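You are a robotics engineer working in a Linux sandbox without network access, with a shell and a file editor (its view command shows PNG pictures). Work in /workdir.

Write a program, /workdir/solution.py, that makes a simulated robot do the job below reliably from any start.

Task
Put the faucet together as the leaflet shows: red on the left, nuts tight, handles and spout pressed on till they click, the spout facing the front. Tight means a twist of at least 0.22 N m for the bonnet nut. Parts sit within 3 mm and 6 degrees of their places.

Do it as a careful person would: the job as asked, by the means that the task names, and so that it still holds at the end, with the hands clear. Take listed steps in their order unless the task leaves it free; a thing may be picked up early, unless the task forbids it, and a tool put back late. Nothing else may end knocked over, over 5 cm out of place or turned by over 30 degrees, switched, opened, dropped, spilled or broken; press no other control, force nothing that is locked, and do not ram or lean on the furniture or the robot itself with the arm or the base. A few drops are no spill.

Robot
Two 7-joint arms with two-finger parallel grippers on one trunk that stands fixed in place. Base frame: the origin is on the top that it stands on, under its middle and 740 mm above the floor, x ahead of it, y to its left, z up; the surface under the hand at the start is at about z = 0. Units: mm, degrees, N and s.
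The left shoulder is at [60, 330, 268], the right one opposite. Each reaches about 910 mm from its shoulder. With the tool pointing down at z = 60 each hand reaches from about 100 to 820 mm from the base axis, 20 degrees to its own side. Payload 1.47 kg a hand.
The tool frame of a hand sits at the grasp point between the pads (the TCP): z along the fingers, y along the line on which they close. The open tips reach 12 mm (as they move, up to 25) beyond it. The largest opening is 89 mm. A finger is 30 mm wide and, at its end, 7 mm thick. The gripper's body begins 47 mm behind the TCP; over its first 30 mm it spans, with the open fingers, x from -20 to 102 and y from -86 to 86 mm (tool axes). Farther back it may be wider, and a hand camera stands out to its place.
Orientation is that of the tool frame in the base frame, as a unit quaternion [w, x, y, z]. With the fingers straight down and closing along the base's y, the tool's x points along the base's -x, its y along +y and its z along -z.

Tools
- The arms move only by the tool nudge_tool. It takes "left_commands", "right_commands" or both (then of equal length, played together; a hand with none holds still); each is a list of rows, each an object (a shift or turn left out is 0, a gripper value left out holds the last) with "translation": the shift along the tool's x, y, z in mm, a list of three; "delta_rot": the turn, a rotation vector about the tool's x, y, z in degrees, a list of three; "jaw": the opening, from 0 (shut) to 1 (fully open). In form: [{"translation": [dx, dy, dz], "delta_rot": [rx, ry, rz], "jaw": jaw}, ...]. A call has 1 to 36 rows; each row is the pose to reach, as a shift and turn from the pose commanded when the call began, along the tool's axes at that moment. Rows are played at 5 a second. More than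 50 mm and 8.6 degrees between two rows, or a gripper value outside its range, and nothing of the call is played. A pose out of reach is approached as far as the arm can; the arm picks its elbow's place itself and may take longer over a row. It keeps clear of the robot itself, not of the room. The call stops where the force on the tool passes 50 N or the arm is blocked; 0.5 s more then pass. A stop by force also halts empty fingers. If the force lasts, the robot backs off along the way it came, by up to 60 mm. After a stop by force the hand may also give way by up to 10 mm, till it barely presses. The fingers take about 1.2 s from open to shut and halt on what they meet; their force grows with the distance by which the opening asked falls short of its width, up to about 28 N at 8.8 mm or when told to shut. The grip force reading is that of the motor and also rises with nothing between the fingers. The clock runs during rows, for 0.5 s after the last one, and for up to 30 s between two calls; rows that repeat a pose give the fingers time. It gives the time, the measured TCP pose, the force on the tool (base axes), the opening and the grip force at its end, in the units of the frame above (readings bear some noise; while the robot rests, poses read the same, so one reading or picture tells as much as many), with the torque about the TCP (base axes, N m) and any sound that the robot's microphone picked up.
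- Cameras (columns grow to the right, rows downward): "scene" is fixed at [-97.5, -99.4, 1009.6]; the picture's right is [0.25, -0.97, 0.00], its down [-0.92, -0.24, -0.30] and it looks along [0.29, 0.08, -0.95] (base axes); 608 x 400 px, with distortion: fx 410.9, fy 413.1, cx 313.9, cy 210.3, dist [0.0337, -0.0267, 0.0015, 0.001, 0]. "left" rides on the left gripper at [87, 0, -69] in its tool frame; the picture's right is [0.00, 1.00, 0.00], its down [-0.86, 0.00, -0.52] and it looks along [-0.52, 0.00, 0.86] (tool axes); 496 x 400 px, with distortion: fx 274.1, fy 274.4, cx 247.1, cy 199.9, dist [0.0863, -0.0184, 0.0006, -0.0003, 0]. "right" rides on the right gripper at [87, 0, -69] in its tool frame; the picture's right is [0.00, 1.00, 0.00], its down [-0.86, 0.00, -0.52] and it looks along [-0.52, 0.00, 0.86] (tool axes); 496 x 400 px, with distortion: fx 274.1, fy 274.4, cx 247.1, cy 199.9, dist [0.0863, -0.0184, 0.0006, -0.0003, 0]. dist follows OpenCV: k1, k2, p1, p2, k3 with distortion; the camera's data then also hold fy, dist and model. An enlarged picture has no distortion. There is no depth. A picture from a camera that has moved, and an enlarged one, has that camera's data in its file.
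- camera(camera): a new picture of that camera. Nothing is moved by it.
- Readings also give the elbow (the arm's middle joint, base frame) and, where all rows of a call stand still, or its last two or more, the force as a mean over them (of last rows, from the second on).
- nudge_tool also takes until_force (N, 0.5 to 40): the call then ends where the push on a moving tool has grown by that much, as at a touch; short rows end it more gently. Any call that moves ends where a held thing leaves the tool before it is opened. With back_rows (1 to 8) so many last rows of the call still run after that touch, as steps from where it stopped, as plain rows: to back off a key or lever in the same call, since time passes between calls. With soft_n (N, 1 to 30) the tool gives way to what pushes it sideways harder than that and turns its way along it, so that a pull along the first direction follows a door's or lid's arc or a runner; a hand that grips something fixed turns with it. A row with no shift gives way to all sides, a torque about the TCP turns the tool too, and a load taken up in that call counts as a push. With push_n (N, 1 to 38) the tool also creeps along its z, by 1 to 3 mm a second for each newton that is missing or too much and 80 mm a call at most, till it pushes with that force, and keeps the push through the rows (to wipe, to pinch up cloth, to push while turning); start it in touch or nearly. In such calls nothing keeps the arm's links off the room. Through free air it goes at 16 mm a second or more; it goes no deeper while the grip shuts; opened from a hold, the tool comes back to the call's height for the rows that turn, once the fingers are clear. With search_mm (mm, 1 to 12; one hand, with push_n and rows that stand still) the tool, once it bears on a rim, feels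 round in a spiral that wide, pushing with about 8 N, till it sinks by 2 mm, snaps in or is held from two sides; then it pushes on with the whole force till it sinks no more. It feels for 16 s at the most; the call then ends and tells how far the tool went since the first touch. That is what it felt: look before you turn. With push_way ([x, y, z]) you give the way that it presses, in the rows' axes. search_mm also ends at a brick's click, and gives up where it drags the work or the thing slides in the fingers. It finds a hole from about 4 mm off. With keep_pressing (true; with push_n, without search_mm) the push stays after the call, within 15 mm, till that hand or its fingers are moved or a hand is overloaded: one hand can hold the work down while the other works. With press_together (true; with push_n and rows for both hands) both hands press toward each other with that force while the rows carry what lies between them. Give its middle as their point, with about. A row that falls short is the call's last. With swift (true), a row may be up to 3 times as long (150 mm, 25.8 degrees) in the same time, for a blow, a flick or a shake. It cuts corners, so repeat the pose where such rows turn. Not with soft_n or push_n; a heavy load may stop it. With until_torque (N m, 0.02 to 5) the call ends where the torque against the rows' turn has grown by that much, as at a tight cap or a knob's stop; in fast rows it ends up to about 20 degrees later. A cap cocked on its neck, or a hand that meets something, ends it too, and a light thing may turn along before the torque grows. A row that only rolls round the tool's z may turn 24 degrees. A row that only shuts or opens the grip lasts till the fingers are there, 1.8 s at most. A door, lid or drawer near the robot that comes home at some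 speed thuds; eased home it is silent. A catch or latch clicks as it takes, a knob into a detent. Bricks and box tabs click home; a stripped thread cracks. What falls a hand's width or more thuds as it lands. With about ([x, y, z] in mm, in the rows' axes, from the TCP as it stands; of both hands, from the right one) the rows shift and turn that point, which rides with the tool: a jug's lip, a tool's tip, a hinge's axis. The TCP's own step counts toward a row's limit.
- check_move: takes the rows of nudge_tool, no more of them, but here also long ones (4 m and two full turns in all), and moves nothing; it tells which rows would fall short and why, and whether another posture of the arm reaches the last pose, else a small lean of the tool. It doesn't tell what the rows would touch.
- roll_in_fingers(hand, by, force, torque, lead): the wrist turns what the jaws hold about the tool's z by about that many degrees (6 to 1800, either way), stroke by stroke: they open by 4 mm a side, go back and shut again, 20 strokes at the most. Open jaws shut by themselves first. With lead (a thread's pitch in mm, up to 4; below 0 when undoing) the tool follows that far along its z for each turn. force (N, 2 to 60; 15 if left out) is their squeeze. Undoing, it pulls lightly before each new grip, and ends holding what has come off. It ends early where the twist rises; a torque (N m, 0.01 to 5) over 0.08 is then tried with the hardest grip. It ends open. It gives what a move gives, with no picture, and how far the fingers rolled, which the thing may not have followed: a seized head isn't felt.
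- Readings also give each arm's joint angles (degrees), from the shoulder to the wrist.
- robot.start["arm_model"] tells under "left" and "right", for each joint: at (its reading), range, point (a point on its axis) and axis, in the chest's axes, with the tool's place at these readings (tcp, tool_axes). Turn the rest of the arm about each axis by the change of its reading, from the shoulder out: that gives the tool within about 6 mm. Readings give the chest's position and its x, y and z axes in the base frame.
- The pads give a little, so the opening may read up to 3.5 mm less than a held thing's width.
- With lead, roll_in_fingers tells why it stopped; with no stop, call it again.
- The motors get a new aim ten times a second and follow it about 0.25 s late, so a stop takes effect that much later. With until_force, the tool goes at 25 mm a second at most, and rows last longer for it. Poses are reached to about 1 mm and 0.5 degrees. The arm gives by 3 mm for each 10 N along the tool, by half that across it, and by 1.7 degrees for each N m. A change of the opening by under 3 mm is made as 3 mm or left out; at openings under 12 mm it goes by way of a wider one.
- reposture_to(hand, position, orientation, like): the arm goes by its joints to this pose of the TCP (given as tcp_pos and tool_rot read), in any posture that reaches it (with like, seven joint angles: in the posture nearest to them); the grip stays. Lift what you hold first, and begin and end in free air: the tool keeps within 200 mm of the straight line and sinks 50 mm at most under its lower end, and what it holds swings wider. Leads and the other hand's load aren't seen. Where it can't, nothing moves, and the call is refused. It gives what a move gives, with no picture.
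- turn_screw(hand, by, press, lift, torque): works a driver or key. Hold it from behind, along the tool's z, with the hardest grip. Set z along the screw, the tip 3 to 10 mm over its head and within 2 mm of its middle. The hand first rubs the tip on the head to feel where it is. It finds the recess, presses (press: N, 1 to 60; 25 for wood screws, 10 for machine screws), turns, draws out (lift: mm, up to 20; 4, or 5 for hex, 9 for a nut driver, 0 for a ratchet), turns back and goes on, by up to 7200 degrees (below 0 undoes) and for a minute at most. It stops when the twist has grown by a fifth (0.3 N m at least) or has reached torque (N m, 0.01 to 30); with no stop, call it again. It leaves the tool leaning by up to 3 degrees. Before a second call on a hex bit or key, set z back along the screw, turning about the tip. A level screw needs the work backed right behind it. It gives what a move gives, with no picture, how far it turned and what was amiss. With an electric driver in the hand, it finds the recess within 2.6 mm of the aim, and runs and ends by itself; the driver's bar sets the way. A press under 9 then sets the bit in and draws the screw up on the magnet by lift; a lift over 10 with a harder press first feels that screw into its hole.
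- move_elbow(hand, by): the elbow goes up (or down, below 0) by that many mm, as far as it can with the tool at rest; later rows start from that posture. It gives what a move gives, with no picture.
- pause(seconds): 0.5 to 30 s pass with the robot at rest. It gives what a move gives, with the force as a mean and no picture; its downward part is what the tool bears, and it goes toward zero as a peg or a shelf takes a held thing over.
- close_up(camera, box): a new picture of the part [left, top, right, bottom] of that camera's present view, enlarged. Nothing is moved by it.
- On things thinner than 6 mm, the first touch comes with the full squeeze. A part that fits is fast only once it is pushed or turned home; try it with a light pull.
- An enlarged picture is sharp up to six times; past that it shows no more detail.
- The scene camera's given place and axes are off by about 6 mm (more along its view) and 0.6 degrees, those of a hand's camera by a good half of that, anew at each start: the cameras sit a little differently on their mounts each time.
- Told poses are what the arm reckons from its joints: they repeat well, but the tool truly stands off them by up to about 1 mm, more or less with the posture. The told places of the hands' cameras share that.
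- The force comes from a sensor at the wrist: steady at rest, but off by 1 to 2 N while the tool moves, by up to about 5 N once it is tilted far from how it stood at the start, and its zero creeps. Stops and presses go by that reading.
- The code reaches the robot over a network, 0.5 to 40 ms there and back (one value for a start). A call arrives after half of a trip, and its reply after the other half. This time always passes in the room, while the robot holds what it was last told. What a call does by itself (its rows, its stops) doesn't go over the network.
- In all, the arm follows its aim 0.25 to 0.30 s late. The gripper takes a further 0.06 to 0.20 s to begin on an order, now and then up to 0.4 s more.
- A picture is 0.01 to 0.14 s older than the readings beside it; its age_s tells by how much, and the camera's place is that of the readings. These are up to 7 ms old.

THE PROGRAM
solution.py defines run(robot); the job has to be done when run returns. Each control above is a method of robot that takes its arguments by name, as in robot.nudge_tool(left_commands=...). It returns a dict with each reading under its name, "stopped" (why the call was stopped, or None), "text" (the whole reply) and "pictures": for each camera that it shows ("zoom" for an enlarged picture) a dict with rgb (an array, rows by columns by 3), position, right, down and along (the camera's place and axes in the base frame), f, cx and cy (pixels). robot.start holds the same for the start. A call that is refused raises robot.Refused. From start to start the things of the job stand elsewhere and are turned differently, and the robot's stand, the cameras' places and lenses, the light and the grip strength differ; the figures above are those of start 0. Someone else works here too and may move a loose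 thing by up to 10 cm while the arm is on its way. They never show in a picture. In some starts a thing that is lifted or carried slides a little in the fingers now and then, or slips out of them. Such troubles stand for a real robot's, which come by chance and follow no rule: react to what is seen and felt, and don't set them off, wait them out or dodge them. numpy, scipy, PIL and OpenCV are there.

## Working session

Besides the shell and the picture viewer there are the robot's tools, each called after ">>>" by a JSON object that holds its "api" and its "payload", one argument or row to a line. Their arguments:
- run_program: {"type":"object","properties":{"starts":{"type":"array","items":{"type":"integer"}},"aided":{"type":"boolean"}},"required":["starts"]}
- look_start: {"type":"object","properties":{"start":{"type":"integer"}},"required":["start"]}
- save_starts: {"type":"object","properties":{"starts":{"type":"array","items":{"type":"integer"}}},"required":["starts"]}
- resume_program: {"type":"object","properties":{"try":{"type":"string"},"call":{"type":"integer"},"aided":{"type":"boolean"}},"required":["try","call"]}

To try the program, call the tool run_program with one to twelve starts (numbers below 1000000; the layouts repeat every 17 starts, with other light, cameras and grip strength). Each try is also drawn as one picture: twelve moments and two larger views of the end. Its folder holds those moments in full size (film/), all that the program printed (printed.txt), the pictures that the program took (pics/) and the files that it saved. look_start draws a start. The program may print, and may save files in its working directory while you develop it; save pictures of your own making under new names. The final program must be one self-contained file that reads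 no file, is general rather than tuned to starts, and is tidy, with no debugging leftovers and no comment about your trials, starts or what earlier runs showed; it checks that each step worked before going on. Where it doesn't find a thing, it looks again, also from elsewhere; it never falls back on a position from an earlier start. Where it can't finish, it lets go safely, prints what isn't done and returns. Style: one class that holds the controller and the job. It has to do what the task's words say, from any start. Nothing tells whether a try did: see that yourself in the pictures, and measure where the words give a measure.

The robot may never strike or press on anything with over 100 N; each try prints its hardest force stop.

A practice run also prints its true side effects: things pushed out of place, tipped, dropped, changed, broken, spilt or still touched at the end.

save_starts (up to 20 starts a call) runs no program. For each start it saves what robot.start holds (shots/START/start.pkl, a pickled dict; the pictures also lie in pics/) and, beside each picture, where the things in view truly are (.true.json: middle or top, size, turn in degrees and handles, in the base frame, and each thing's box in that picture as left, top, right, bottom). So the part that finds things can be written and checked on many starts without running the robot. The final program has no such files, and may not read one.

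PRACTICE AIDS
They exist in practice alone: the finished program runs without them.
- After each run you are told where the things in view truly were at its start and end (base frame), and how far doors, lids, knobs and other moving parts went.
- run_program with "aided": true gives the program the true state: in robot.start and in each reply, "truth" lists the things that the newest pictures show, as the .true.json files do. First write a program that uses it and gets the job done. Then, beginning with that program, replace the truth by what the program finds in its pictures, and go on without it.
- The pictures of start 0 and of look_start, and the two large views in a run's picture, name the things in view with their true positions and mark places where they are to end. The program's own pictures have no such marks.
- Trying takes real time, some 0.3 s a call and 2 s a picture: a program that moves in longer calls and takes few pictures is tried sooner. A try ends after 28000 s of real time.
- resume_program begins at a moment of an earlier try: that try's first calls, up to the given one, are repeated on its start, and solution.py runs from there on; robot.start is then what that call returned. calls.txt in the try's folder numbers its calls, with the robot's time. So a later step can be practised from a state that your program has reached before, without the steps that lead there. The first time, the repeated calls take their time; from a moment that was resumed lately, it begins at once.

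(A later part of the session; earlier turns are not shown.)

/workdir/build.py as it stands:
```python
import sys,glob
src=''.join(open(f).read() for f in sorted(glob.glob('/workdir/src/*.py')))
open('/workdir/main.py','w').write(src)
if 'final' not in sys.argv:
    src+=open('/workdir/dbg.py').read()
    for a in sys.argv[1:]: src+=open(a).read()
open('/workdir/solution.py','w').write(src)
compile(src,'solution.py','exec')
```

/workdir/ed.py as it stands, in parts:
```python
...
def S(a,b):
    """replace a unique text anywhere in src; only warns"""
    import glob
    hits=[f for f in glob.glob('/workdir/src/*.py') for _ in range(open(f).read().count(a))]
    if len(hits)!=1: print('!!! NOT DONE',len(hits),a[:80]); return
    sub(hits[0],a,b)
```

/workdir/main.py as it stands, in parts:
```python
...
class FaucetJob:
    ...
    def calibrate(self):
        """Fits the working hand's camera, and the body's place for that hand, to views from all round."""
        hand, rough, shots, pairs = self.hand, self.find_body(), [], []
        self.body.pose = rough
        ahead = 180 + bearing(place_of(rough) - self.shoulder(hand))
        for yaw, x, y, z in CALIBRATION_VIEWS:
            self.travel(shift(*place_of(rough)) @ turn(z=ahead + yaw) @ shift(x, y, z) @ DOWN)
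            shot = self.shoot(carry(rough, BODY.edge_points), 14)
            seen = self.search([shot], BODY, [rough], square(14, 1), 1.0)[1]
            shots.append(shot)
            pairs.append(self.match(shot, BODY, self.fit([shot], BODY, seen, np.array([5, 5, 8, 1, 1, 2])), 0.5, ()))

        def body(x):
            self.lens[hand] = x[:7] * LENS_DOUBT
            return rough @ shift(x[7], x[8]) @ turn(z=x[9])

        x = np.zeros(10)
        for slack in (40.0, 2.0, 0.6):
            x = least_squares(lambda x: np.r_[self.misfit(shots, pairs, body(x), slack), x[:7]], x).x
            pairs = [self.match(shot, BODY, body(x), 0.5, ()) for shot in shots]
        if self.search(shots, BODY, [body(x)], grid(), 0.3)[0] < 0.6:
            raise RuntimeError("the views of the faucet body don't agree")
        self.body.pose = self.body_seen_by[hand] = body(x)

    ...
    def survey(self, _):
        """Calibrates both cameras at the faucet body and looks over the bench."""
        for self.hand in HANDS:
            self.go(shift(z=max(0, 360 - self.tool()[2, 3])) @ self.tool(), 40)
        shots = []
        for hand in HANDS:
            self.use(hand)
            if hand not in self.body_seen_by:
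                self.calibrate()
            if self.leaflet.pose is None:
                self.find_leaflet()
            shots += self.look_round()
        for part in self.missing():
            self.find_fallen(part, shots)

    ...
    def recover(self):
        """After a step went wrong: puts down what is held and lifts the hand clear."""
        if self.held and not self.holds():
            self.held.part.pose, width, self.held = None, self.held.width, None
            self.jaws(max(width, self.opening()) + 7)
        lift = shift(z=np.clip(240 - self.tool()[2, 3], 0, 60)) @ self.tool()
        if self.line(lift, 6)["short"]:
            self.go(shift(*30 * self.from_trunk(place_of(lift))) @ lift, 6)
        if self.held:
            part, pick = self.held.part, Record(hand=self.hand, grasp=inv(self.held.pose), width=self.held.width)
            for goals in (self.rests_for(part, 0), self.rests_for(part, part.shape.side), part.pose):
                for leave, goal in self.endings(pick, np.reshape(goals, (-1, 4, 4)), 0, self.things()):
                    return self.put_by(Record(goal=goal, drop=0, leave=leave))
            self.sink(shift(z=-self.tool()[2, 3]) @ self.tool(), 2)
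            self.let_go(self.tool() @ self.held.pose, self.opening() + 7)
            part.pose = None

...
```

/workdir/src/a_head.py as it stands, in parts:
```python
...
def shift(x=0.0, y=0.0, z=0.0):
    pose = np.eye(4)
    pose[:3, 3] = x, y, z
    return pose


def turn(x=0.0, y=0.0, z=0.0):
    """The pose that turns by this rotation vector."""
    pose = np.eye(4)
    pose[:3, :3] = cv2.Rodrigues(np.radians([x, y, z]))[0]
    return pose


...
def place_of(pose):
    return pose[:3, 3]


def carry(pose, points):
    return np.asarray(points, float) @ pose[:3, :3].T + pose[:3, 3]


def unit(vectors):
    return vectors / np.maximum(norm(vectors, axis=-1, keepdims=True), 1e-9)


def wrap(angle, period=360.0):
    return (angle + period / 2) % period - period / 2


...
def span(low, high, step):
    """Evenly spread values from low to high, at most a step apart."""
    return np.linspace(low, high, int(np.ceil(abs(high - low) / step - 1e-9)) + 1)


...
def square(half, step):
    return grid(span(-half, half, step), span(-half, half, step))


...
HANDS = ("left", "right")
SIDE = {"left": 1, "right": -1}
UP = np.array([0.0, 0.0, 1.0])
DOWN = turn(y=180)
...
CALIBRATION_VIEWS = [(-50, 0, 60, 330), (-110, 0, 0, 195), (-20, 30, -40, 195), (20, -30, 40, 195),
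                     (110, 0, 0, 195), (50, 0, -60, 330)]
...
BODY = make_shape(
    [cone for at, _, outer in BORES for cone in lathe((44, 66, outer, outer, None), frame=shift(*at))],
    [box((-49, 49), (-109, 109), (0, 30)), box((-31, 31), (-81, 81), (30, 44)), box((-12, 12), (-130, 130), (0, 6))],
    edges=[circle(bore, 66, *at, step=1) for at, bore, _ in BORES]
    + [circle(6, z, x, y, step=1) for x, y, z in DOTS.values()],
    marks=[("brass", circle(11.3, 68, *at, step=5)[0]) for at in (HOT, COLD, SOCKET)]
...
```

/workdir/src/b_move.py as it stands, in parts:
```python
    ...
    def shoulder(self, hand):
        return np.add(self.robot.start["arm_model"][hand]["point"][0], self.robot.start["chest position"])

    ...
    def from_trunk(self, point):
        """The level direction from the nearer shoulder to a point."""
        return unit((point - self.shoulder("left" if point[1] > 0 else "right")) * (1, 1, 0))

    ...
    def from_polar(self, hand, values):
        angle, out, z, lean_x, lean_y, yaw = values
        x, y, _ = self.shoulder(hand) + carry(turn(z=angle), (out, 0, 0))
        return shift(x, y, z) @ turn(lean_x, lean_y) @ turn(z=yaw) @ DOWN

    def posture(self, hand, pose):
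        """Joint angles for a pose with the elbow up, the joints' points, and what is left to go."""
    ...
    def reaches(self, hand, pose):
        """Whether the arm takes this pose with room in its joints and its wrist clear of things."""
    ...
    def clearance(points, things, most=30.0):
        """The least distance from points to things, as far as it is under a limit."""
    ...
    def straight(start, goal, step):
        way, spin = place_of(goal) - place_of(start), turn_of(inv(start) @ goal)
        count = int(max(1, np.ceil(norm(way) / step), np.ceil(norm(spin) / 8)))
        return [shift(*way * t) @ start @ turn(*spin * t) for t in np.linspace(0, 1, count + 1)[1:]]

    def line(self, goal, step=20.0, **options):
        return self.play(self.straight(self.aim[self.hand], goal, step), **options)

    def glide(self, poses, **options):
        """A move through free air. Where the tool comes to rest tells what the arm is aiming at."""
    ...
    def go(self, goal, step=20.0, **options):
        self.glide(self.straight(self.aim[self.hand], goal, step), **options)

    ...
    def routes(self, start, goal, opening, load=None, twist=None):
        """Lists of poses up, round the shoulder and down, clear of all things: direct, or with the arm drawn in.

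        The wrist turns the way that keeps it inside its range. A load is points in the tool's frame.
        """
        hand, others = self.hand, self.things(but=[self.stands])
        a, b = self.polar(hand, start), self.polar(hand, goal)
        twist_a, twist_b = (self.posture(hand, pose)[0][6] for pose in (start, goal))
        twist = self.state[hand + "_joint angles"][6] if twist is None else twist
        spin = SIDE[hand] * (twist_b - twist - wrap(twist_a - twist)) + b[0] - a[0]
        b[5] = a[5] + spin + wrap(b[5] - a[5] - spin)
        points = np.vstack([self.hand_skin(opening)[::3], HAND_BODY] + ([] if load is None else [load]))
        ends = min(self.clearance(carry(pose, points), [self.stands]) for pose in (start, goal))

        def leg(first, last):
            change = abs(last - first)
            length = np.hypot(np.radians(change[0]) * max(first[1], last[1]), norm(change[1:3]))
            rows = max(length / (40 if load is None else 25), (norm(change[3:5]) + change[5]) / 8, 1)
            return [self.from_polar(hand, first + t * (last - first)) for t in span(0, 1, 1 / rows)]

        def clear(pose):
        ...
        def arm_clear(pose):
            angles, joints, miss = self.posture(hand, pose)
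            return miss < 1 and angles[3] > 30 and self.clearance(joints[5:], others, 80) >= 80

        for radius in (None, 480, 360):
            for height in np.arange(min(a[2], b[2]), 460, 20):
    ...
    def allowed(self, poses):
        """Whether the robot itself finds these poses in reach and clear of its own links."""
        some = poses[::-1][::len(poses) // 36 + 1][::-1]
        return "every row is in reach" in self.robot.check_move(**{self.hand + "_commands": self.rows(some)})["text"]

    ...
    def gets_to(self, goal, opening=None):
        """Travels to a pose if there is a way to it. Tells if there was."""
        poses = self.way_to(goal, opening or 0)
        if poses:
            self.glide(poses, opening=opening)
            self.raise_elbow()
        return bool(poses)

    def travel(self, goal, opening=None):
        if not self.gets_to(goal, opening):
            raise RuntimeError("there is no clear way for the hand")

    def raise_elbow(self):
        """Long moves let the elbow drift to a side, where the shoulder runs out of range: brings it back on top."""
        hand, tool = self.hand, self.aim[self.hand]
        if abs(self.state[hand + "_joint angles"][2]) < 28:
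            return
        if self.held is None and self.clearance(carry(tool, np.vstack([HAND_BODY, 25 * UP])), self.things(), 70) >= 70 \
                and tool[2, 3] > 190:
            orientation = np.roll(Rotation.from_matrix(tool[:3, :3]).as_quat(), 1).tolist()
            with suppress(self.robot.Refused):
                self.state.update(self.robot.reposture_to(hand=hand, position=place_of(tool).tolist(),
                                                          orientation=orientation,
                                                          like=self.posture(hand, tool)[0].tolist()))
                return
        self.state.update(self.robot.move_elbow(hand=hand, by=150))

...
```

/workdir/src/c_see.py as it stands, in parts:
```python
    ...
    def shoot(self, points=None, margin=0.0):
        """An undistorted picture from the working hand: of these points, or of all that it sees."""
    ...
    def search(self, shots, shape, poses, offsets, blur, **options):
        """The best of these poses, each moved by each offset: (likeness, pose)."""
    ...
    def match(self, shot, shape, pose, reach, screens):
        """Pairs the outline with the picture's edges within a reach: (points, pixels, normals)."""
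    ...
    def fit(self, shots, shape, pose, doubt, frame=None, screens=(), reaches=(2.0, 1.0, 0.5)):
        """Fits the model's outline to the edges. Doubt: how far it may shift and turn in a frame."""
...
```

```bash
cd /workdir && cat dbg.py oh.py ed.py sm.sh lg.sh res.py x3.py x1.py; ls runs
```

```text
# ======== debug hooks
import pickle, time, traceback
from PIL import Image
np.set_printoptions(precision=2,suppress=True,linewidth=200)
_t0=time.time(); CAP=2000
_log=open('log.txt','w'); _n=[0]; _calls=[0]; _truth={}
def log(*a): print(*a,file=_log,flush=True)
def ps(T):
    if T is None: return 'None'
    return str(np.round(place_of(T),1).tolist()).replace(' ','')+str(np.round(Rotation.from_matrix(T[:3,:3]).as_euler('xyz',degrees=True),1).tolist()).replace(' ','')
class Spy:
    def __init__(s,r): s._r=r; s.start=r.start; s.Refused=r.Refused
    def __getattr__(s,n):
        f=getattr(s._r,n)
        def g(**kw):
            _calls[0]+=1
            if _calls[0]>CAP: raise KeyError('time cap')
            r=f(**kw)
            if r.get('truth') and r.get('pictures'): _truth['t']=r['truth']
            h=kw.get('hand') or ('left' if 'left_commands' in kw else 'right')
            if n=='check_move':
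                if 'every' not in r['text']: log('   check',h,r['text'][:170])
            elif 't' in r and n not in('close_up','camera'):
                w,x,y,z=r[h+'_tool_rot']; T=shift(*r[h+'_tcp_pos']); T[:3,:3]=Rotation.from_quat([x,y,z,w]).as_matrix()
                extra=[l[:150] for l in r['text'].split('\n') if not l.startswith(('left_','right_','t:','chest','stopped')) and 'joints allow' not in l]
                o={k:v for k,v in kw.items() if not k.endswith('commands') and k not in('hand','position','orientation','like')}
                log(f"   #{_calls[0]} {r['t']} {h[0]} {n[:5]}{len(kw.get(h+'_commands',[]))} {o or ''} {ps(T@DOWN)} F{r[h+'_force']} o{r[h+'_opening']} g{r[h+'_gripper_force']} j{[round(a) for a in r[h+'_joint angles']]} {(r['stopped'] or '')[:90]} {extra or ''}".replace(', ',','))
            return r
        return g
_shoot=FaucetJob.shoot
def shoot(self,*a,**k):
    import sys
    s=_shoot(self,*a,**k); _n[0]+=1
    fr=sys._getframe(1); tag=fr.f_code.co_name; p=fr.f_locals.get('part')
    if tag in('look_at','<listcomp>'): tag=fr.f_back.f_code.co_name; p=fr.f_back.f_locals.get('part')
    name=f"s{_n[0]:03d}_{tag.strip('<>')}"+('_'+p.name.replace(' ','_') if p is not None else '')
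    Image.fromarray(s.rgb).save(name+'.png',compress_level=3)
    d={k:v for k,v in vars(s).items() if k not in('rgb','layers','fingers')}
    d.update(seen_by=self.body_seen_by,truth=_truth.pop('t',None),lens={h:v.copy() for h,v in self.lens.items()},call=_calls[0],bench=self.bench,world={t.name:t.pose for t in [self.body,self.leaflet,self.block]+self.parts},held=self.held and (self.held.part.name,self.held.pose))
    pickle.dump(d,open(name+'.pkl','wb')); s.name=name; s.truth=d['truth']
    log('   shot',name)
    return s
FaucetJob.shoot=shoot

def _wrap(name,after):
    f=getattr(FaucetJob,name,None)
    if f is None: return
    def g(self,*a,**k):
        t=time.time()
        try: r=f(self,*a,**k)
        except RuntimeError as e: log(f' !{name}: {e}'); raise
        m=after(self,r,*a,**k)
        if m is not None: log(f' {name}',m,f'({time.time()-t:.1f}s)')
        return r
    setattr(FaucetJob,name,g)
def world(s): return ''.join(f'\n     {t.name} {ps(t.pose)}' for t in [s.body,s.leaflet,s.block]+s.parts)
_wrap('calibrate',lambda s,r:f'{s.hand} {s.lens[s.hand]*[1,1,1,1,1,1,100]} {ps(s.body.pose)}')
_wrap('locate',lambda s,r,shots,part,pose,*a,**k:f'{part.name} {r[0]:.2f} {ps(r[1])} from {ps(pose)}' if r[0]>0.5 or not a or a[0]!=24 else None)
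_wrap('survey',lambda s,r,_:str(s.bench.ravel())+world(s))
_wrap('choose',lambda s,r,part,plans:r and f'{part.name} {r.hand} take {ps(s.resting(part)@r.grasp@DOWN)} {r.take.cost:.1f} o{r.take.opening} leave {ps(r.goal@r.grasp@DOWN)} {r.leave.cost:.1f} o{r.leave.opening} drop {r.drop}' or 'none')
_wrap('look_at_grip',lambda s,r,**k:f'{s.held.part.name} {ps(DOWN@s.held.pose)}')
_wrap('look_in_hand',lambda s,r,**k:f'{s.held.part.name} {ps(DOWN@s.held.pose)} '+' '.join(f'{a:.2f}{ps(DOWN@g)}' for a,g in zip(*s.scores)))
_wrap('measure',lambda s,r,part,home,*a:f'{part.name} {ps(inv(home)@part.pose) if part.pose is not None else None}')
_wrap('lean_in_hole',lambda s,r,shots,part,pose:f'{part.name} {r[0]:.2f} {ps(r[1])} from {ps(pose)}')
_wrap('look_at_goal',lambda s,r,g,b:f'{(r-g)[0,3]:.2f} {(r-g)[1,3]:.2f}')
_wrap('sink',lambda s,r,tool,*a:f'short {r:.1f} off {(s.tool()-tool)[:2,3]}')
_wrap('fallen_pose',lambda s,r,shots,part,spot:f'{part.name} {spot} {r[0]:.2f} {ps(r[1])}')
for _k in('install','take','leave','seek','stand_up','tighten','press_home','recover'): _wrap(_k,lambda s,r,*a,**k:'ok')
def run(robot):
    pickle.dump(dict(robot.start),open('start.pkl','wb'))
    j=FaucetJob(Spy(robot))
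    try: j.run()
    except Exception: log(traceback.format_exc()); print('CRASH',traceback.format_exc().strip().split('\n')[-1][:150])
# offline harness
import sys,glob,pickle,time,os
import numpy as np, cv2
from PIL import Image
exec(''.join(open(f).read() for f in sorted(glob.glob('/workdir/src/*.py'))))
np.set_printoptions(precision=2,suppress=True,linewidth=200)
def ps(T):
    if T is None: return 'None'
    return str(np.round(place_of(T),1).tolist()).replace(' ','')+str(np.round(Rotation.from_matrix(T[:3,:3]).as_euler('xyz',degrees=True),1).tolist()).replace(' ','')
def job(n=0):
    st=pickle.load(open(f'/workdir/shots/{n}/start.pkl','rb'))
    return FaucetJob(Record(start=st,Refused=ValueError))
def load(f,j=None):
    f=f.rsplit('.',1)[0] if f.endswith(('.png','.pkl')) else f
    if not os.path.exists(f+'.pkl'): f=glob.glob(f+'*.pkl')[0][:-4]
    s=Record(**pickle.load(open(f+'.pkl','rb'))); s.rgb=np.array(Image.open(f+'.png').convert('RGB')); s.layers={}; s.name=f
    if j:
        j.lens=s.lens; j.hand=s.hand
        for t in [j.body,j.leaflet,j.block]+j.parts: t.pose=s.world.get(t.name,s.world.get('collar'))
        if j.body.pose is not None:
            j.bench=getattr(s,'bench',place_of(j.body.pose)+[[-420,-640,0],[410,640,0]]); j.wall.pose=shift(j.bench[1,0])
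        j.held=s.held and Record(part=part_of(j,s.held[0]),pose=s.held[1])
    return s
def part_of(j,name): return next(p for p in j.parts if name in p.name)
def draw(j,s,items,k=2,screens=()):
    im=cv2.resize(s.rgb,None,fx=k,fy=k,interpolation=cv2.INTER_CUBIC)
    for shape,pose in items:
        if pose is None: continue
        p,_=j.outline(s,shape,pose,screens)
        for q in j.project(s,carry(pose,p))[0]: cv2.circle(im,tuple(np.clip(np.round((q+.5)*k-.5),-9,9999).astype(int).tolist()),1,(255,0,255),-1)
        for c,p in shape.marks.items():
            p=p[j.in_sight(s,shape,pose,p,screens)]
            if shape in (LEAFLET,BLOCK) if False else (shape is LEAFLET or shape is BLOCK):
              for q in j.project(s,carry(pose,p))[0]: cv2.circle(im,tuple(np.clip(np.round((q+.5)*k-.5),-9,9999).astype(int).tolist()),1,(0,255,255),-1)
    return im
def sheet(ims,cols,out='/workdir/v/m.png',rot=True):
    w=max(i.shape[1] for i in ims); h=max(i.shape[0] for i in ims)
    W=np.zeros((h*((len(ims)+cols-1)//cols),w*cols,3),np.uint8)
    for k,i in enumerate(ims):
        if rot: i=i[::-1,::-1]
        W[k//cols*h:k//cols*h+i.shape[0],k%cols*w:k%cols*w+i.shape[1]]=i
    Image.fromarray(W).save(out)
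def P(p,e):
    T=shift(*p); T[:3,:3]=Rotation.from_euler('xyz',e,degrees=True).as_matrix(); return T
def sub(f,a,b):
    f='/workdir/src/'+dict(a='a_head',b='b_move',c='c_see',d='d_find',e='e_plan',f='f_job')[f]+'.py' if len(f)==1 else f
    s=open(f).read(); assert s.count(a)==1,(f,a,s.count(a)); open(f,'w').write(s.replace(a,b))
def method(name,text):
    """replace (or with text='' delete) a method of the class"""
    import glob,re
    for f in sorted(glob.glob('/workdir/src/*.py')):
        s=open(f).read()
        m=re.search(r'(    @staticmethod\n)?    def '+name+r'\(.*?\n(?=\n    (def|@|#)|\n\n|\Z)',s,re.S)
        if m:
            t=text.strip('\n')
            open(f,'w').write(s[:m.start()]+t+'\n'+s[m.end():] if t else s[:m.start()-1]+s[m.end():]); return
    raise KeyError(name)
def S(a,b):
    """replace a unique text anywhere in src; only warns"""
    import glob
    hits=[f for f in glob.glob('/workdir/src/*.py') for _ in range(open(f).read().count(a))]
    if len(hits)!=1: print('!!! NOT DONE',len(hits),a[:80]); return
    sub(hits[0],a,b)
# sm.sh run [from] [to] [width]: log without calls and locates
awk -v a="${2:-.}" -v b="${3:-@@@}" '!on && $0~a {on=1; print; next} on{print; if($0~b) exit}' runs/$1/log.txt | grep -v '^   [#sc]\|^ locate\|take ok\|leave ok\|recover ok\|seek ok\|lean_in_hole [a-z ]*0.[0-3]' | sed 's/stopped in row \([0-9]*\) ([a-z]* hand): /ROW\1 /; s/; the commanded.*//; s/\(look_in_hand[^]]*]\[[^]]*]\) \([0-9.]*\).* \([0-9.]*\)\[.* \([0-9.]*\)\[.*(/\1 \2 \3 \4 (/; s/\.0\([],]\)/\1/g' | cut -c1-${4:-190}
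# lg.sh run from-pattern to-pattern [width] [nth]: condensed log (first match only)
awk -v a="$2" -v b="$3" -v n="${5:-1}" '!on && $0~a {c++; if(c==n){on=1; print; next}} on{print; if($0~b) exit}' runs/$1/log.txt | grep -v '^   shot s[0-9]*_identify' | sed 's/stopped in row \([0-9]*\) ([a-z]* hand): the force on the tool changed.*/STOP\1/; s/ j\[[^]]*\]//; s/np.float64//; s/ ([0-9.]*s)$//' | cut -c1-${4:-200}

# resume support: rebuild the state from a saved shot
def resume(robot,prefix,done,start=0):
    import glob
    d=pickle.load(open(glob.glob('/workdir/'+prefix+'*.pkl')[0],'rb'))
    st=pickle.load(open(f'/workdir/{prefix.rsplit("/",1)[0]}/start.pkl','rb')) if start is None else pickle.load(open(f'/workdir/shots/{start}/start.pkl','rb'))
    spy=Spy(robot); now=dict(robot.start); spy.start=st
    j=FaucetJob(spy); j.state.update(now); j.state.update(robot.pause(seconds=0.5))
    j.aim={h:j.tool(h) for h in HANDS}; j.lens=d['lens']; j.hand=d['hand']
    for t in [j.body,j.leaflet,j.block]+j.parts: t.pose=d['world'][t.name]
    j.bench=d.get('bench',place_of(j.body.pose)+[[-420,-640,0],[410,640,0]]); j.wall.pose=shift(j.bench[1,0])
    j.body_seen_by=d.get('seen_by',{})
    for p in j.parts[:done]: p.placed=p.done=p.clicked=True
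    return j
CAP=2000
def put(j,part,tilt):
    plan=j.choose(part,j.plans(part,j.fallen_grasps(part),j.rests_for(part,tilt)))
    j.take(part,plan); j.put_by(plan)
    part.near=place_of(part.pose); j.examine(part,carry(part.pose,part.shape.key[1]*UP))
def flip(j,part):
    part.near=place_of(part.pose)
    put(j,part,84 if not part.shape.period else 60); put(j,part,170 if not part.shape.period else 140)
def drop(j,part,way,tilt=0):
    plan=j.plan_to_seat(part); j.take(part,plan)
    j.go(shift(z=part.shape.entry+6)@j.tool(),6)
    a=shift(z=75-part.shape.entry)@j.tool(); j.go(a)
    poses=j.straight(a,shift(*way)@a@turn(y=tilt),20)
    rows=j.rows(poses); rows[max(0,len(rows)-3)]['jaw']=min(1,(plan.width+15)/89)
    j.state.update(j.robot.nudge_tool(**{j.hand+'_commands':rows})); j.aim[j.hand]=poses[-1]
    j.recover()
def case(j,name,f,*a):
    part=next(p for p in j.parts if name in p.name)
    log('==== SETUP',name)
    try: f(j,part,*a)
    except Exception: log(traceback.format_exc()); j.recover()
    part.pose=None
    log('==== CASE',name); t=time.time()
    print(name,j.attempt(j.make_ready,part),ps(part.pose),round(time.time()-t))
def run(robot):
    j=resume(robot,'runs/019_start5/s057',0,None)
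    case(j,'rod',drop,(0,-20,10))
    case(j,'lift rod',drop,(60,-60,30))
    j.parts[6].name='collar'
    case(j,'spout',drop,(0,-20,10))
    case(j,'cold cart',drop,(-30,-70,0))
    for name in ('hot trim','hot bonnet'): case(j,name,flip)
002_start7
003_start0
005_start0
006_start11
006_start13
006_start7
006_start9
007_start0
008_start0
009_start0
010_start0
011_start0
012_start0
012_start1
012_start11
012_start13
012_start2
012_start3
012_start4
012_start5
012_start6
012_start7
012_start8
012_start9
013_start0
013_start11
013_start14
014_start0
014_start11
015_start0
016_start0
017_start1
017_start2
017_start3
017_start4
017_start5
017_start6
017_start7
017_start8
018_start6
019_start1
019_start2
019_start4
019_start5
019_start6
019_start7
020_start1
021_start11
021_start13
021_start7
021_start9
022_start11
022_start13
022_start9
023_start5
024_start5
025_start0
025_start1
025_start2
025_start3
025_start6
025_start8
026_start10
026_start11
026_start12
026_start13
026_start14
026_start15
026_start16
026_start7
026_start9
```

```bash
cd /workdir && cut -c1-260 runs/026_start7/log.txt | head -90
```

```text
   #1 1.2 l nudge3  [390.8,-30.9,360.5][-0.0,0.0,0.1] F[0.1,0.3,-0.1] o88.8 g0.0 j[43,3,5,92,0,85,-132]  
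   #2 2.1 r nudge2  [68.0,-730.6,361.5][-0.1,0.1,-0.0] F[0.0,0.0,-0.2] o88.8 g0.0 j[-85,-15,-3,110,-1,84,92]  
   #4 6.7 r nudge20  [174.3,-754.9,339.8][0.0,-0.0,135.0] F[0.4,0.3,0.0] o88.8 g0.0 j[-65,-8,-9,107,-1,81,-29]  
   #6 12.6 l nudge26  [341.3,18.9,397.3][-0.2,18.1,162.3] F[0.4,0.5,0.2] o88.8 g0.0 j[31,-24,17,117,-2,71,31]  
   shot s001_find_body
   #9 17.0 l nudge18  [317.7,-229.9,329.8][-0.2,-0.0,68.2] F[0.0,0.4,0.1] o88.8 g0.0 j[49,34,29,56,-16,93,-39]  
   #10 18.2 l repos0  [317.6,-230.1,329.9][0.0,0.0,68.2] F[-0.1,0.2,-0.2] o88.8 g0.0 j[64,32,2,56,-1,92,-46]  
   shot s002_calibrate
   #13 21.3 l nudge11  [372.7,-252.4,194.7][-0.0,0.0,8.3] F[0.2,0.1,-0.4] o88.8 g0.0 j[55,42,12,63,-8,76,-106]  
   shot s003_calibrate
   #16 25.2 l nudge15  [408.2,-216.5,195.2][0.0,0.2,98.2] F[0.1,0.4,-0.1] o88.8 g0.0 j[61,38,-5,69,3,73,-26]  
   shot s004_calibrate
   #19 31.7 l nudge24  [368.0,-299.5,193.6][-0.3,0.0,138.2] F[0.1,0.2,-0.3] o88.8 g0.1 j[65,63,-3,25,2,92,22]  
   shot s005_calibrate
 !calibrate: there is no clear way for the hand
 !survey: there is no clear way for the hand
   #21 35.2 l nudge8  [368.1,-299.5,193.9][-0.3,0.0,138.2] F[0.0,0.2,-0.3] o88.8 g0.0 j[65,63,-3,25,2,92,22]  ['left hand out of reach,approached as far as the arm can: row 1 (row 1: the arm is stretched; short by 7.0 mm and 0.0 degrees)']
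   #22 36.1 l nudge11  [370.6,-298.3,198.5][-0.1,0.2,138.2] F[0.0,-0.2,-0.3] o88.8 g0.0 j[64,66,-3,20,2,94,22]  ['left hand out of reach,approached as far as the arm can: row 2 (row 2: the arm is stretched; short by 6.0 mm and 0.0 degrees)']
 !recover: a move ended early: out of reach
   #23 37.1 l nudge7  [369.5,-297.0,205.9][-0.2,0.4,138.1] F[0.2,0.2,-0.3] o88.8 g0.0 j[64,65,-3,20,2,95,22]  ['left hand out of reach,approached as far as the arm can: row 2 (row 2: the arm is stretched; short by 5.0 mm and 0.0 degrees)']
   #24 38.0 l nudge9  [372.4,-294.7,208.8][-0.1,0.3,138.2] F[0.3,-0.3,-0.2] o88.8 g0.0 j[64,64,-2,22,2,94,21]  ['left hand out of reach,approached as far as the arm can: row 2 (row 2: the arm is stretched; short by 7.0 mm and 0.0 degrees)']
 !recover: a move ended early: out of reach
   #25 39.2 l nudge6  [372.2,-293.1,218.7][0.4,0.5,138.1] F[0.2,-0.1,-0.1] o88.8 g0.0 j[64,63,-2,21,2,95,21]  ['left hand out of reach,approached as far as the arm can: row 3 (row 3: the arm is stretched; short by 6.0 mm and 0.0 degrees)']
   #26 40.2 l nudge8  [375.6,-291.2,221.4][0.5,0.6,138.2] F[0.0,0.0,-0.1] o88.8 g0.0 j[64,61,-2,24,2,94,21]  ['left hand out of reach,approached as far as the arm can: row 2 (row 2: the arm is stretched; short by 7.0 mm and 0.0 degrees)']
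 !recover: a move ended early: out of reach
   #27 41.1 l nudge4  [374.5,-290.1,225.5][0.5,0.6,138.1] F[0.2,0.0,-0.1] o88.8 g0.0 j[64,61,-2,24,2,94,21]  ['left hand out of reach,approached as far as the arm can: row 2 (row 2: the arm is stretched; short by 5.0 mm and 0.0 degrees)']
   #28 41.9 l nudge7  [376.5,-289.0,226.2][0.5,0.6,138.2] F[0.2,0.0,-0.2] o88.8 g0.1 j[63,61,-2,24,2,94,21]  ['left hand out of reach,approached as far as the arm can: row 1 (row 1: the arm is stretched; short by 4.0 mm and 0.0 degrees)']
 !recover: a move ended early: out of reach
   #29 42.8 l nudge3  [376.2,-287.5,231.4][0.5,0.7,138.2] F[0.1,-0.1,0.1] o88.8 g0.0 j[63,62,-2,22,2,96,21]  ['left hand out of reach,approached as far as the arm can: row 2 (row 2: the arm is stretched; short by 5.0 mm and 0.0 degrees)']
   #30 43.8 l nudge7  [379.7,-285.6,231.5][0.5,0.7,138.2] F[0.2,0.1,0.0] o88.8 g0.1 j[63,61,-2,23,2,95,20]  ['left hand out of reach,approached as far as the arm can: row 2 (row 2: the arm is stretched; short by 7.0 mm and 0.0 degrees)']
 !recover: a move ended early: out of reach
   #31 44.7 l nudge2  [380.0,-285.0,237.1][0.4,1.0,138.2] F[0.2,0.1,-0.3] o88.8 g0.1 j[63,60,-1,24,1,95,20]  ['left hand out of reach,approached as far as the arm can: row 2 (row 2: the arm is stretched; short by 4.0 mm and 0.0 degrees)']
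   #32 45.9 l nudge6  [384.6,-282.7,236.8][0.4,1.1,138.2] F[0.2,0.0,-0.3] o88.8 g0.1 j[62,63,-1,18,1,97,20]  ['left hand out of reach,approached as far as the arm can: row 2 (row 2: the arm is stretched; short by 7.0 mm and 0.0 degrees)']
 !recover: a move ended early: out of reach
   #33 46.8 l nudge1  [384.3,-281.2,238.7][0.4,1.1,138.2] F[0.5,0.1,0.0] o88.8 g0.1 j[62,64,-1,16,1,99,20]  
 recover ok (0.6s)
   #34 47.5 l nudge5  [384.3,-281.1,238.8][0.4,1.1,138.2] F[0.3,0.1,-0.3] o88.8 g0.1 j[62,64,-1,16,1,99,20]  ['left hand out of reach,approached as far as the arm can: row 1 (row 1: the arm is stretched; short by 30.0 mm and 0.0 degrees)']
 !survey: a move ended early: out of reach
   #35 48.4 l nudge1  [384.2,-280.9,240.0][0.4,1.1,138.2] F[0.5,-0.2,-0.3] o88.8 g0.2 j[62,64,-1,17,1,98,20]  
 recover ok (0.5s)
   #36 51.0 l nudge1  [383.2,-280.3,240.2][0.4,1.0,138.1] F[0.4,0.1,-0.2] o88.8 g0.1 j[62,57,-1,30,1,93,20]  
 recover ok (1.7s)
   #37 51.7 l nudge1  [382.2,-280.2,240.3][0.4,1.1,138.2] F[0.2,0.1,0.0] o88.8 g0.2 j[63,55,-1,33,1,91,20]  
 recover ok (0.5s)
   #39 59.8 l nudge36  [351.1,710.9,324.7][0.1,-0.1,-149.1] F[0.1,0.7,-0.4] o88.8 g0.0 j[-15,0,-38,101,0,79,-22]  
   #40 62.2 l nudge9  [170.1,754.3,341.9][-0.1,-0.2,-134.9] F[0.4,0.1,-0.1] o88.8 g0.0 j[-21,-12,-49,106,-10,82,-22]  
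   #41 64.0 l repos0  [169.8,754.0,342.0][-0.1,-0.3,-134.7] F[0.5,0.1,-0.1] o88.8 g0.0 j[-72,-8,-3,107,-1,81,-30]  
```

```bash
cd /workdir && cp -r src src_026 && cat > e1.py <<'EOF'
from ed import *
S('''        for yaw, x, y, z in CALIBRATION_VIEWS:
            self.travel(shift(*place_of(rough)) @ turn(z=ahead + yaw) @ shift(x, y, z) @ DOWN)
            shot = self.shoot(carry(rough, BODY.edge_points), 14)
            seen = self.search([shot], BODY, [rough], square(14, 1), 1.0)[1]
            shots.append(shot)
            pairs.append(self.match(shot, BODY, self.fit([shot], BODY, seen, np.array([5, 5, 8, 1, 1, 2])), 0.5, ()))
''','''        for yaw, x, y, z in CALIBRATION_VIEWS:
            views = [shift(*place_of(rough)) @ turn(z=ahead) @ shift(z * np.tan(np.radians(lean)), 0, z + 1.5 * lean)
                     @ turn(y=lean) @ turn(z=yaw) @ shift(x, y) @ DOWN for lean in (0, 8, 16, 24)]
            if any(self.reaches(hand, view) and self.gets_to(view) for view in views):
                shots.append(self.shoot(carry(rough, BODY.edge_points), 14))
                seen = self.search(shots[-1:], BODY, [rough], square(14, 1), 1.0)[1]
                seen = self.fit(shots[-1:], BODY, seen, np.array([5, 5, 8, 1, 1, 2]))
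                pairs.append(self.match(shots[-1], BODY, seen, 0.5, ()))
        if len(shots) < 3:
            raise RuntimeError("the hand gets too few views of the faucet body")
''')
S('''        twist_a, twist_b = (self.posture(hand, pose)[0][6] for pose in (start, goal))
        twist = self.state[hand + "_joint angles"][6] if twist is None else twist
        spin = SIDE[hand] * (twist_b - twist - wrap(twist_a - twist)) + b[0] - a[0]
''','''        first, last = (self.posture(hand, pose)[0] for pose in (start, goal))
        twist = self.state[hand + "_joint angles"][6] if twist is None else twist
        spin = SIDE[hand] * (last[6] - twist - wrap(first[6] - twist)) + b[0] - a[0]
''')
S('''        def leg(first, last):
            change = abs(last - first)
            length = np.hypot(np.radians(change[0]) * max(first[1], last[1]), norm(change[1:3]))
            rows = max(length / (40 if load is None else 25), (norm(change[3:5]) + change[5]) / 8, 1)
            return [self.from_polar(hand, first + t * (last - first)) for t in span(0, 1, 1 / rows)]
''','''        def leg(here, there):
            change = abs(there - here)
            length = np.hypot(np.radians(change[0]) * max(here[1], there[1]), norm(change[1:3]))
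            rows = max(length / (40 if load is None else 25), (norm(change[3:5]) + change[5]) / 8, 1)
            return [self.from_polar(hand, here + t * (there - here)) for t in span(0, 1, 1 / rows)]
''')
S('''            angles, joints, miss = self.posture(hand, pose)
            return miss < 1 and angles[3] > 30 and self.clearance(joints[5:], others, 80) >= 80
''','''            angles, joints, miss = self.posture(hand, pose)
            bent = miss < 1 and angles[3] > 30 or first[3] < 36 and norm(place_of(pose - start)) < 60
            return bent and self.clearance(joints[5:], others, 80) >= 80
''')
S('''        for self.hand in HANDS:
            self.go(shift(z=max(0, 360 - self.tool()[2, 3])) @ self.tool(), 40)
''','''        for self.hand in HANDS if self.hand is None else ():
            self.lift(360 - self.tool()[2, 3], 40)
''')
S('''        lift = shift(z=np.clip(240 - self.tool()[2, 3], 0, 60)) @ self.tool()
        if self.line(lift, 6)["short"]:
            self.go(shift(*30 * self.from_trunk(place_of(lift))) @ lift, 6)
''','''        self.lift(min(240 - self.tool()[2, 3], 60), 6)
''')
S('''    def raise_elbow(self):''','''    def lift(self, height, step):
        """Lifts the hand: straight up or, where the arm can't, a little toward or away from the trunk."""
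        tool = self.tool()
        inward, outward = unit((self.shoulder(self.hand) - place_of(tool)) * (1, 1, 0)), self.from_trunk(place_of(tool))
        for aside in (0 * UP, 15 * inward, 30 * outward, 50 * inward):
            poses = self.straight(self.aim[self.hand], shift(*aside + max(height, 0) * UP) @ tool, step)
            if self.allowed(poses):
                return self.glide(poses)

    def raise_elbow(self):''')
EOF
python3 e1.py; python3 build.py
sh sm.sh 026_start11 'survey' '@@@' 170 | head -120
```

```text
 survey [ -50. -590.    0.  780.  700.    0.]
     faucet body [370.1,50.1,0][0,0,-0.1]
     leaflet [518.5,52.4,0][0,0,7]
     drilled block [356.5,341.3,0][0,0,-89.8]
     hot cartridge [474.5,349.4,0][0,0,0]
     cold cartridge [274.9,97.9,0][0,0,0]
     hot bonnet nut [235.3,-224.4,0][0,0,0]
     cold bonnet nut [259.7,-118.2,0][0,0,0]
     hot trim bell [346.4,-321.6,0][0,0,0]
     cold trim bell [580.2,-217.7,0][0,0,0]
     spout collar [181,-301.6,0][0,0,0]
     hot handle [447.2,-250,0][0,0,-3.5]
     cold handle [395.8,-145.9,0][0,0,8.6]
     spout [399.1,234.2,21.7][-100.7,-48.4,-149.4]
     lift rod [325.2,411.7,6][1.6,-1.2,-83.5] (568.9s)
 choose none (5.5s)
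 choose spout left take [425.6,189.6,37][18.9,-7.1,112.6] 4.5 o39.6 leave [482.5,484.4,35.4][-30,-4,-72] 9.5 o31.6 drop 0 (42.2s)
 !take: it is no longer where it was
 !stand_up: it is no longer where it was
 fallen_pose spout [406. 228.  24.] 0.62 [399.8,235.3,19.5][-98.8,-49,-151.6] (31.2s)
 choose none (8.8s)
 choose spout left take [425.7,190.8,36][-19.3,5.8,-68.2] 5.2 o39.6 leave [482.5,484.4,35.4][30,4,108] 9.7 o31.6 drop 0 (27.7s)
 !leave: a move ended early: ROW6 the held thing left the tool
 !stand_up: a move ended early: ROW6 the held thing left the tool
 fallen_pose spout [390. 220.  24.] 0.59 [381.9,225.2,19][-97.9,-34.6,-138.1] (33.8s)
 choose none (4.4s)
 choose spout left take [415.9,191.9,32.5][19.8,2.9,130.8] 14.6 o24.6 leave [477.7,479,35.1][-15,5.7,-74.6] 2.7 o39.6 drop 0 (44.8s)
 look_in_hand spout [49.1,-0.1,-12.3][-98.8,-14.9,92.8] 0.22 0.27 0.24 (6.0s)
 sink short 1.9 off [-0.12 -0.01] (9.8s)
 stand_up ok (100.0s)
 fallen_pose spout [486. 444.  24.] 0.61 [487.5,434.4,18.6][-94.4,-0.7,18.5] (45.2s)
 choose spout left take [463.3,506.3,29.7][-0.9,44.4,107.8] 11.4 o39.6 leave [401.4,290.1,79.8][0,-50,130.1] 12.3 o39.6 drop 0 (25.1s)
 look_in_hand spout [-46.5,-0.5,-60.1][-49.7,-0.3,-89.5] 0.50 0.48 0.48 (7.4s)
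 look_at_goal -0.25 -1.50 (4.0s)
 sink short 20.3 off [ 0.49 -0.27] (3.6s)
 sink short 0.3 off [-0.11  0.43] (11.4s)
 stand_up ok (77.2s)
 lean_in_hole spout 0.57 [389.4,301.9,5][-0.3,1.8,40.7] from [390,302.6,5][0,0,40] (3.1s)
 choose none (0.2s)
 choose none (0.5s)
 choose none (0.7s)
 choose none (1.1s)
 !install: it stood where neither hand could take it
 fallen_pose hot cartridge [520.13 301.82  28.  ] 0.76 [520.4,301.9,0.3][0.2,-0.1,-5.9] (8.0s)
 choose hot cartridge left take [520.4,301.9,54][0,-0,99.1] 0.7 o32.8 leave [370.1,101.2,98.1][0,-0,149.8] 1.3 o32.8 drop 0 (9.4s)
 look_at_grip hot cartridge [-1.3,0.1,-53.3][0,0,-105] (0.6s)
 look_in_hand hot cartridge [0.2,0,-54.3][0,0.4,-105] 0.69 0.82 0.81 (1.1s)
 look_at_goal -0.15 0.00 (1.1s)
 sink short 20.4 off [ 0.19 -0.06] (3.9s)
 look_in_hand hot cartridge [0.4,0.1,-54.3][0.6,0.4,-105] 0.62 0.62 0.62 (1.0s)
 measure hot cartridge [-0.8,0.6,-0][0,0,-0] (6.7s)
 install ok (129.8s)
 choose cold cartridge left take [274.9,97.9,53.6][0,0,135] 0.8 o32.8 leave [369.8,-0.4,98.1][0,0,134.8] 1.2 o32.8 drop 0 (10.2s)
 look_at_grip cold cartridge [-0.2,0.7,-53.9][0,0,-135] (0.6s)
 look_in_hand cold cartridge [0.3,0.4,-53.9][-0.3,0.6,-135] 0.51 0.70 0.62 (1.1s)
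 look_at_goal -0.15 0.00 (1.3s)
 sink short 21.0 off [-0.35  0.  ] (3.4s)
 look_in_hand cold cartridge [1.2,0.5,-53.9][0.4,1.2,-135] 0.68 0.68 0.68 (1.4s)
 measure cold cartridge [0.3,0.3,0.2][0,0,-0] (8.2s)
 install ok (93.3s)
 choose none (1.5s)
 choose hot bonnet nut left take [235.8,-226.2,30.2][0,14,105] 0.9 o56 leave [371.8,100.2,96.2][0,14,149.8] 2.7 o56 drop 0 (14.7s)
 look_at_grip hot bonnet nut [10,-0.2,-29.2][13.5,3.6,-104.6] (0.6s)
 look_in_hand hot bonnet nut [10.5,-0.1,-29.4][13.9,3.8,-104.6] 0.76 0.77 0.79 (1.2s)
 look_at_goal -0.75 0.75 (1.4s)
 sink short -0.9 off [ 0.46 -0.78] (13.8s)
 tighten ok (121.7s)
 measure hot bonnet nut [0,0.3,0.1][0,0,-0] (7.7s)
 install ok (187.5s)
 choose cold bonnet nut left take [259.7,-118.2,27.3][0,-0,120] 0.0 o56 leave [369.8,-0.4,93.3][0,0,134.8] 1.2 o56 drop 0 (10.0s)
 look_at_grip cold bonnet nut [-0.1,-0.3,-27][0,0,-120] (0.9s)
 look_in_hand cold bonnet nut [0.2,0.2,-27.8][0,0.1,-120] 0.67 0.82 0.82 (1.5s)
 look_at_goal -0.15 -0.15 (1.7s)
 sink short 1.1 off [0.22 0.41] (16.5s)
 tighten ok (118.4s)
 measure cold bonnet nut [0.1,-0.3,0.4][0,0,-0] (6.8s)
 install ok (176.6s)
 choose hot trim bell right take [346.4,-321.6,39.6][0,-0,180] 1.5 o63.6 leave [370.1,101.2,83.6][0,-0,-120.2] 1.2 o63.6 drop 0 (19.0s)
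 look_at_grip hot trim bell [-0,0.1,-39.2][0,0,-180] (0.8s)
 look_in_hand hot trim bell [-0.2,-0,-39.2][0.1,-0.4,180] 0.85 0.85 0.85 (0.8s)
 look_at_goal 0.15 -0.45 (1.2s)
 sink short -0.2 off [-0.45 -0.07] (21.9s)
 measure hot trim bell [-0.5,0.2,0][0,0,0] (7.1s)
 install ok (77.1s)
 choose cold trim bell right take [580.2,-217.7,39.6][0,0,-165] 0.0 o63.6 leave [370,-0.7,83.6][0,-0,-120.1] 1.2 o63.6 drop 0 (11.0s)
 look_at_grip cold trim bell [0.9,0,-39.8][0,0,165] (0.6s)
 !leave: a move ended early: ROW13 the held thing left the tool
 !install: a move ended early: ROW13 the held thing left the tool
 !leave: it is not in the fingers
 !recover: it is not in the fingers
 fallen_pose cold trim bell [ 499.77 -110.33   20.  ] 0.91 [499.5,-110.3,0.4][-0.1,0.1,1.2] (3.4s)
 choose cold trim bell right take [499.5,-110.2,40][-0,-0,-118.8] 0.1 o63.6 leave [370,-0.7,83.6][0,-0,-120.1] 1.2 o63.6 drop 0 (12.2s)
 look_at_grip cold trim bell [-0.6,-0,-39.5][0,0,120] (0.9s)
 look_in_hand cold trim bell [-0.5,0.1,-40.2][-0.1,-0.1,120] 0.70 0.78 0.78 (1.0s)
 look_at_goal 0.45 -0.60 (1.0s)
 sink short -0.2 off [-0.29  0.04] (23.7s)
 measure cold trim bell [-0.1,-0,0.5][0,0,0] (7.7s)
 install ok (90.7s)
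 choose none (0.1s)
 choose none (0.6s)
 choose spout collar right take [184.3,-300.7,42.9][0,-26,-165] 5.9 o56.4 leave [362.2,53.4,86.9][0,-26,-75.1] 4.4 o56.4 drop 13 (54.4s)
 look_at_grip spout collar [-15.5,0.3,-39.7][7.2,-25.1,163.4] (1.1s)
 look_in_hand spout collar [-15.2,0.2,-40.6][7.4,-25,163.3] 0.63 0.77 0.77 (1.0s)
 look_at_goal 0.45 -0.75 (1.3s)
 sink short -1.6 off [0.17 0.08] (6.4s)
 measure spout collar [0.4,-0,-0.2][0,0,0] (6.5s)
 install ok (98.1s)
 choose hot handle right take [447.2,-250,35.6][0,-0,176.5] 0.1 o77.6 leave [370.2,100.9,121.6][0,-0,-90.1] 1.4 o77.6 drop 0 (1.9s)
 look_at_grip hot handle [-0,0.4,-35.9][0,0,-180] (0.6s)
 look_in_hand hot handle [-0.8,0.3,-35.6][-0.1,-0.8,-179.8] 0.71 0.72 0.71 (0.9s)
 look_at_goal 0.00 -0.15 (1.0s)
 sink short 12.0 off [-0.01  0.86] (3.7s)
 sink short 0.6 off [-0.31  0.56] (7.8s)
 measure hot handle [-0.1,0.3,0.6][0,0,0.1] (7.1s)
 press_home ok (35.4s)
 measure hot handle [-0.4,0.4,-0.7][0,0,0.1] (8.2s)
 install ok (86.3s)
 choose cold handle right take [395.8,-145.9,35.6][0,-0,-171.4] 0.2 o77.6 leave [370,-0.7,121.6][0,-0,-90.1] 1.4 o77.6 drop 0 (2.4s)
 look_at_grip cold handle [0.2,0.2,-35.3][0,0,-180] (0.6s)
 look_in_hand cold handle [-0.4,0.1,-35.2][0.1,-0.7,-179.9] 0.70 0.73 0.73 (1.3s)
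```

```bash
cd /workdir && sh lg.sh 026_start11 'look_at_grip cold trim' 'recover ok' 230 | head -30; echo ======; sh lg.sh 026_start11 'choose spout left take' 'no longer' 230 | head; echo =====;  sh sm.sh 026_start13 'choose cold bonnet' 'tighten ok' 200 | head -50
```

```text
 look_at_grip cold trim bell [0.9,0.0,-39.8][0.0,0.0,165.0]
 take ok
   #621 1327.7 r nudge12  [581.7,-218.2,104.1][0.2,0.1,-165.1] F[0.2,0.5,-0.7] o41.4 g27.6  
   #623 1330.6 r nudge19  [457.7,-59.1,189.7][0.5,0.4,-135.9] F[0.4,0.7,-0.1] o27.4 g0.9 stopped in row 13 (right hand): the held thing left the tool; the commanded pose is now th ['heard: thud']
 !leave: a move ended early: stopped in row 13 (right hand): the held thing left the tool; the commanded pose is now the measured one
 !install: a move ended early: stopped in row 13 (right hand): the held thing left the tool; the commanded pose is now the measured one
   #624 1333.0 r nudge9  [458.4,-58.8,240.1][0.3,0.2,-135.9] F[0.1,0.5,-0.1] o0.0 g20.6  
   #625 1336.7 r nudge12  [458.2,-58.8,304.2][0.3,0.2,-135.9] F[0.1,0.3,0.1] o0.0 g20.7  
 !leave: it is not in the fingers
 !recover: it is not in the fingers
   #626 1338.2 r nudge1  [458.2,-58.7,304.0][0.3,0.2,-135.9] F[0.1,0.4,0.0] o48.3 g0.1  
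   #627 1339.0 r nudge1  [458.2,-58.7,304.0][0.3,0.2,-135.9] F[0.0,0.4,0.0] o48.3 g0.0  
 recover ok
======
 choose spout left take [425.6,189.6,37.0][18.9,-7.1,112.6] 4.5 o39.6 leave [482.5,484.4,35.4][-30.0,-4.0,-72.0] 9.5 o31.6 drop 0
   #169 307.0 l nudge23  [426.1,189.6,82.1][18.7,-7.0,112.5] F[-0.3,-0.5,0.1] o88.9 g0.0  
   shot s086_glance
   shot s087_look_again_spout
 locate spout 0.33 [397.2,229.7,21.7][-100.7,-48.4,-141.7] from [399.1,234.2,21.7][-100.7,-48.4,-149.4]
 !take: it is no longer where it was
=====
 choose cold bonnet nut left take [292.5,-65.7,27.3][-0,-0,105] 0.0 o56 leave [319.9,49.4,93.3][0,-0,134.8] 1.3 o56 drop 0 (12.5s)
 look_at_grip cold bonnet nut [0.7,0.2,-27.5][0,0,-105] (1.0s)
 look_in_hand cold bonnet nut [0.8,0.2,-27.6][0.1,-0,-105] 0.84 0.84 0.83 (1.1s)
 look_at_goal -0.30 -0.90 (1.6s)
 sink short 7.7 off [ 0.22 -0.25] (17.6s)
 sink short 8.0 off [ 0.12 -0.05] (3.0s)
 sink short 7.9 off [ 0.41 -0.76] (2.2s)
 look_in_hand cold bonnet nut [0.5,-0,-27.8][0.3,-0,-105] 0.57 0.75 0.75 (1.1s)
 sink short 7.6 off [0.26 0.12] (1.9s)
 sink short 7.6 off [-0.13 -0.19] (2.2s)
 sink short 7.8 off [-0.14 -0.18] (1.9s)
 look_in_hand cold bonnet nut [0.4,0.2,-27.5][0,-0.1,-105] 0.60 0.65 0.66 (0.8s)
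 sink short 8.1 off [ 0.23 -0.23] (2.0s)
 sink short 7.6 off [ 0.62 -0.24] (2.7s)
 sink short 7.8 off [0.22 0.27] (3.1s)
 look_in_hand cold bonnet nut [0.4,0,-27.5][0.5,-0.1,-105] 0.70 0.73 0.73 (1.2s)
 sink short 8.0 off [-0.36  0.21] (2.8s)
 sink short 7.8 off [-0.08 -0.2 ] (3.0s)
 sink short 7.7 off [ 0.34 -0.39] (3.4s)
 look_in_hand cold bonnet nut [0.6,0,-27.4][0.4,-0.1,-105] 0.69 0.71 0.72 (1.3s)
 sink short 8.0 off [ 0.38 -0.35] (2.8s)
 sink short 8.0 off [0.46 0.07] (2.7s)
 sink short 8.4 off [0.18 0.08] (2.9s)
 look_in_hand cold bonnet nut [0.5,0.2,-27.4][0.7,-0,-105] 0.58 0.65 0.66 (1.5s)
 sink short 8.4 off [0.06 0.09] (2.7s)
 sink short 8.5 off [0.25 0.11] (3.1s)
 sink short 11.0 off [-0.74 -0.51] (1.7s)
 look_in_hand cold bonnet nut [0.7,-0,-27.8][0.4,-0.1,-105] 0.75 0.74 0.73 (1.2s)
 sink short 12.9 off [-0.26 -0.27] (2.0s)
 sink short 8.2 off [ 0.19 -0.34] (4.5s)
 sink short 8.1 off [ 0.63 -0.35] (2.8s)
 look_in_hand cold bonnet nut [0.6,-0.1,-27.4][0.6,-0,-105] 0.68 0.68 0.68 (1.0s)
 sink short 8.3 off [ 0.55 -0.32] (2.7s)
 sink short 8.3 off [0.63 0.2 ] (3.0s)
 sink short 8.8 off [ 0.7  -0.23] (3.1s)
 look_in_hand cold bonnet nut [0.4,0.1,-27.8][0.4,-0.1,-105] 0.56 0.63 0.62 (1.2s)
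 sink short 8.3 off [0.88 0.16] (3.9s)
 sink short 9.6 off [0.01 1.13] (1.6s)
 sink short 11.3 off [-0.47  1.34] (1.7s)
 look_in_hand cold bonnet nut [0.7,0.2,-28][0.8,-0.1,-105] 0.65 0.68 0.68 (1.1s)
 sink short 12.2 off [-1.22  0.85] (1.5s)
 sink short 12.3 off [-0.86  0.14] (1.9s)
 sink short 13.5 off [-1.71 -0.94] (1.6s)
 look_in_hand cold bonnet nut [0.8,-0.1,-27.7][0.6,0,-105] 0.58 0.74 0.72 (1.2s)
 !leave: it doesn't go onto its seat
 !install: it doesn't go onto its seat
 look_in_hand cold bonnet nut [1,0.3,-27.8][0.6,-0,-105] 0.75 0.79 0.79 (1.5s)
 sink short 1.6 off [ 0.06 -0.02] (12.4s)
 choose cold bonnet nut left take [480,484,27.3][0,-0,-162] 0.0 o56 leave [319.9,49.4,93.3][0,-0,134.8] 1.3 o56 drop 0 (21.1s)
 look_at_grip cold bonnet nut [-0.1,0.1,-27][0,0,-90] (0.8s)
```

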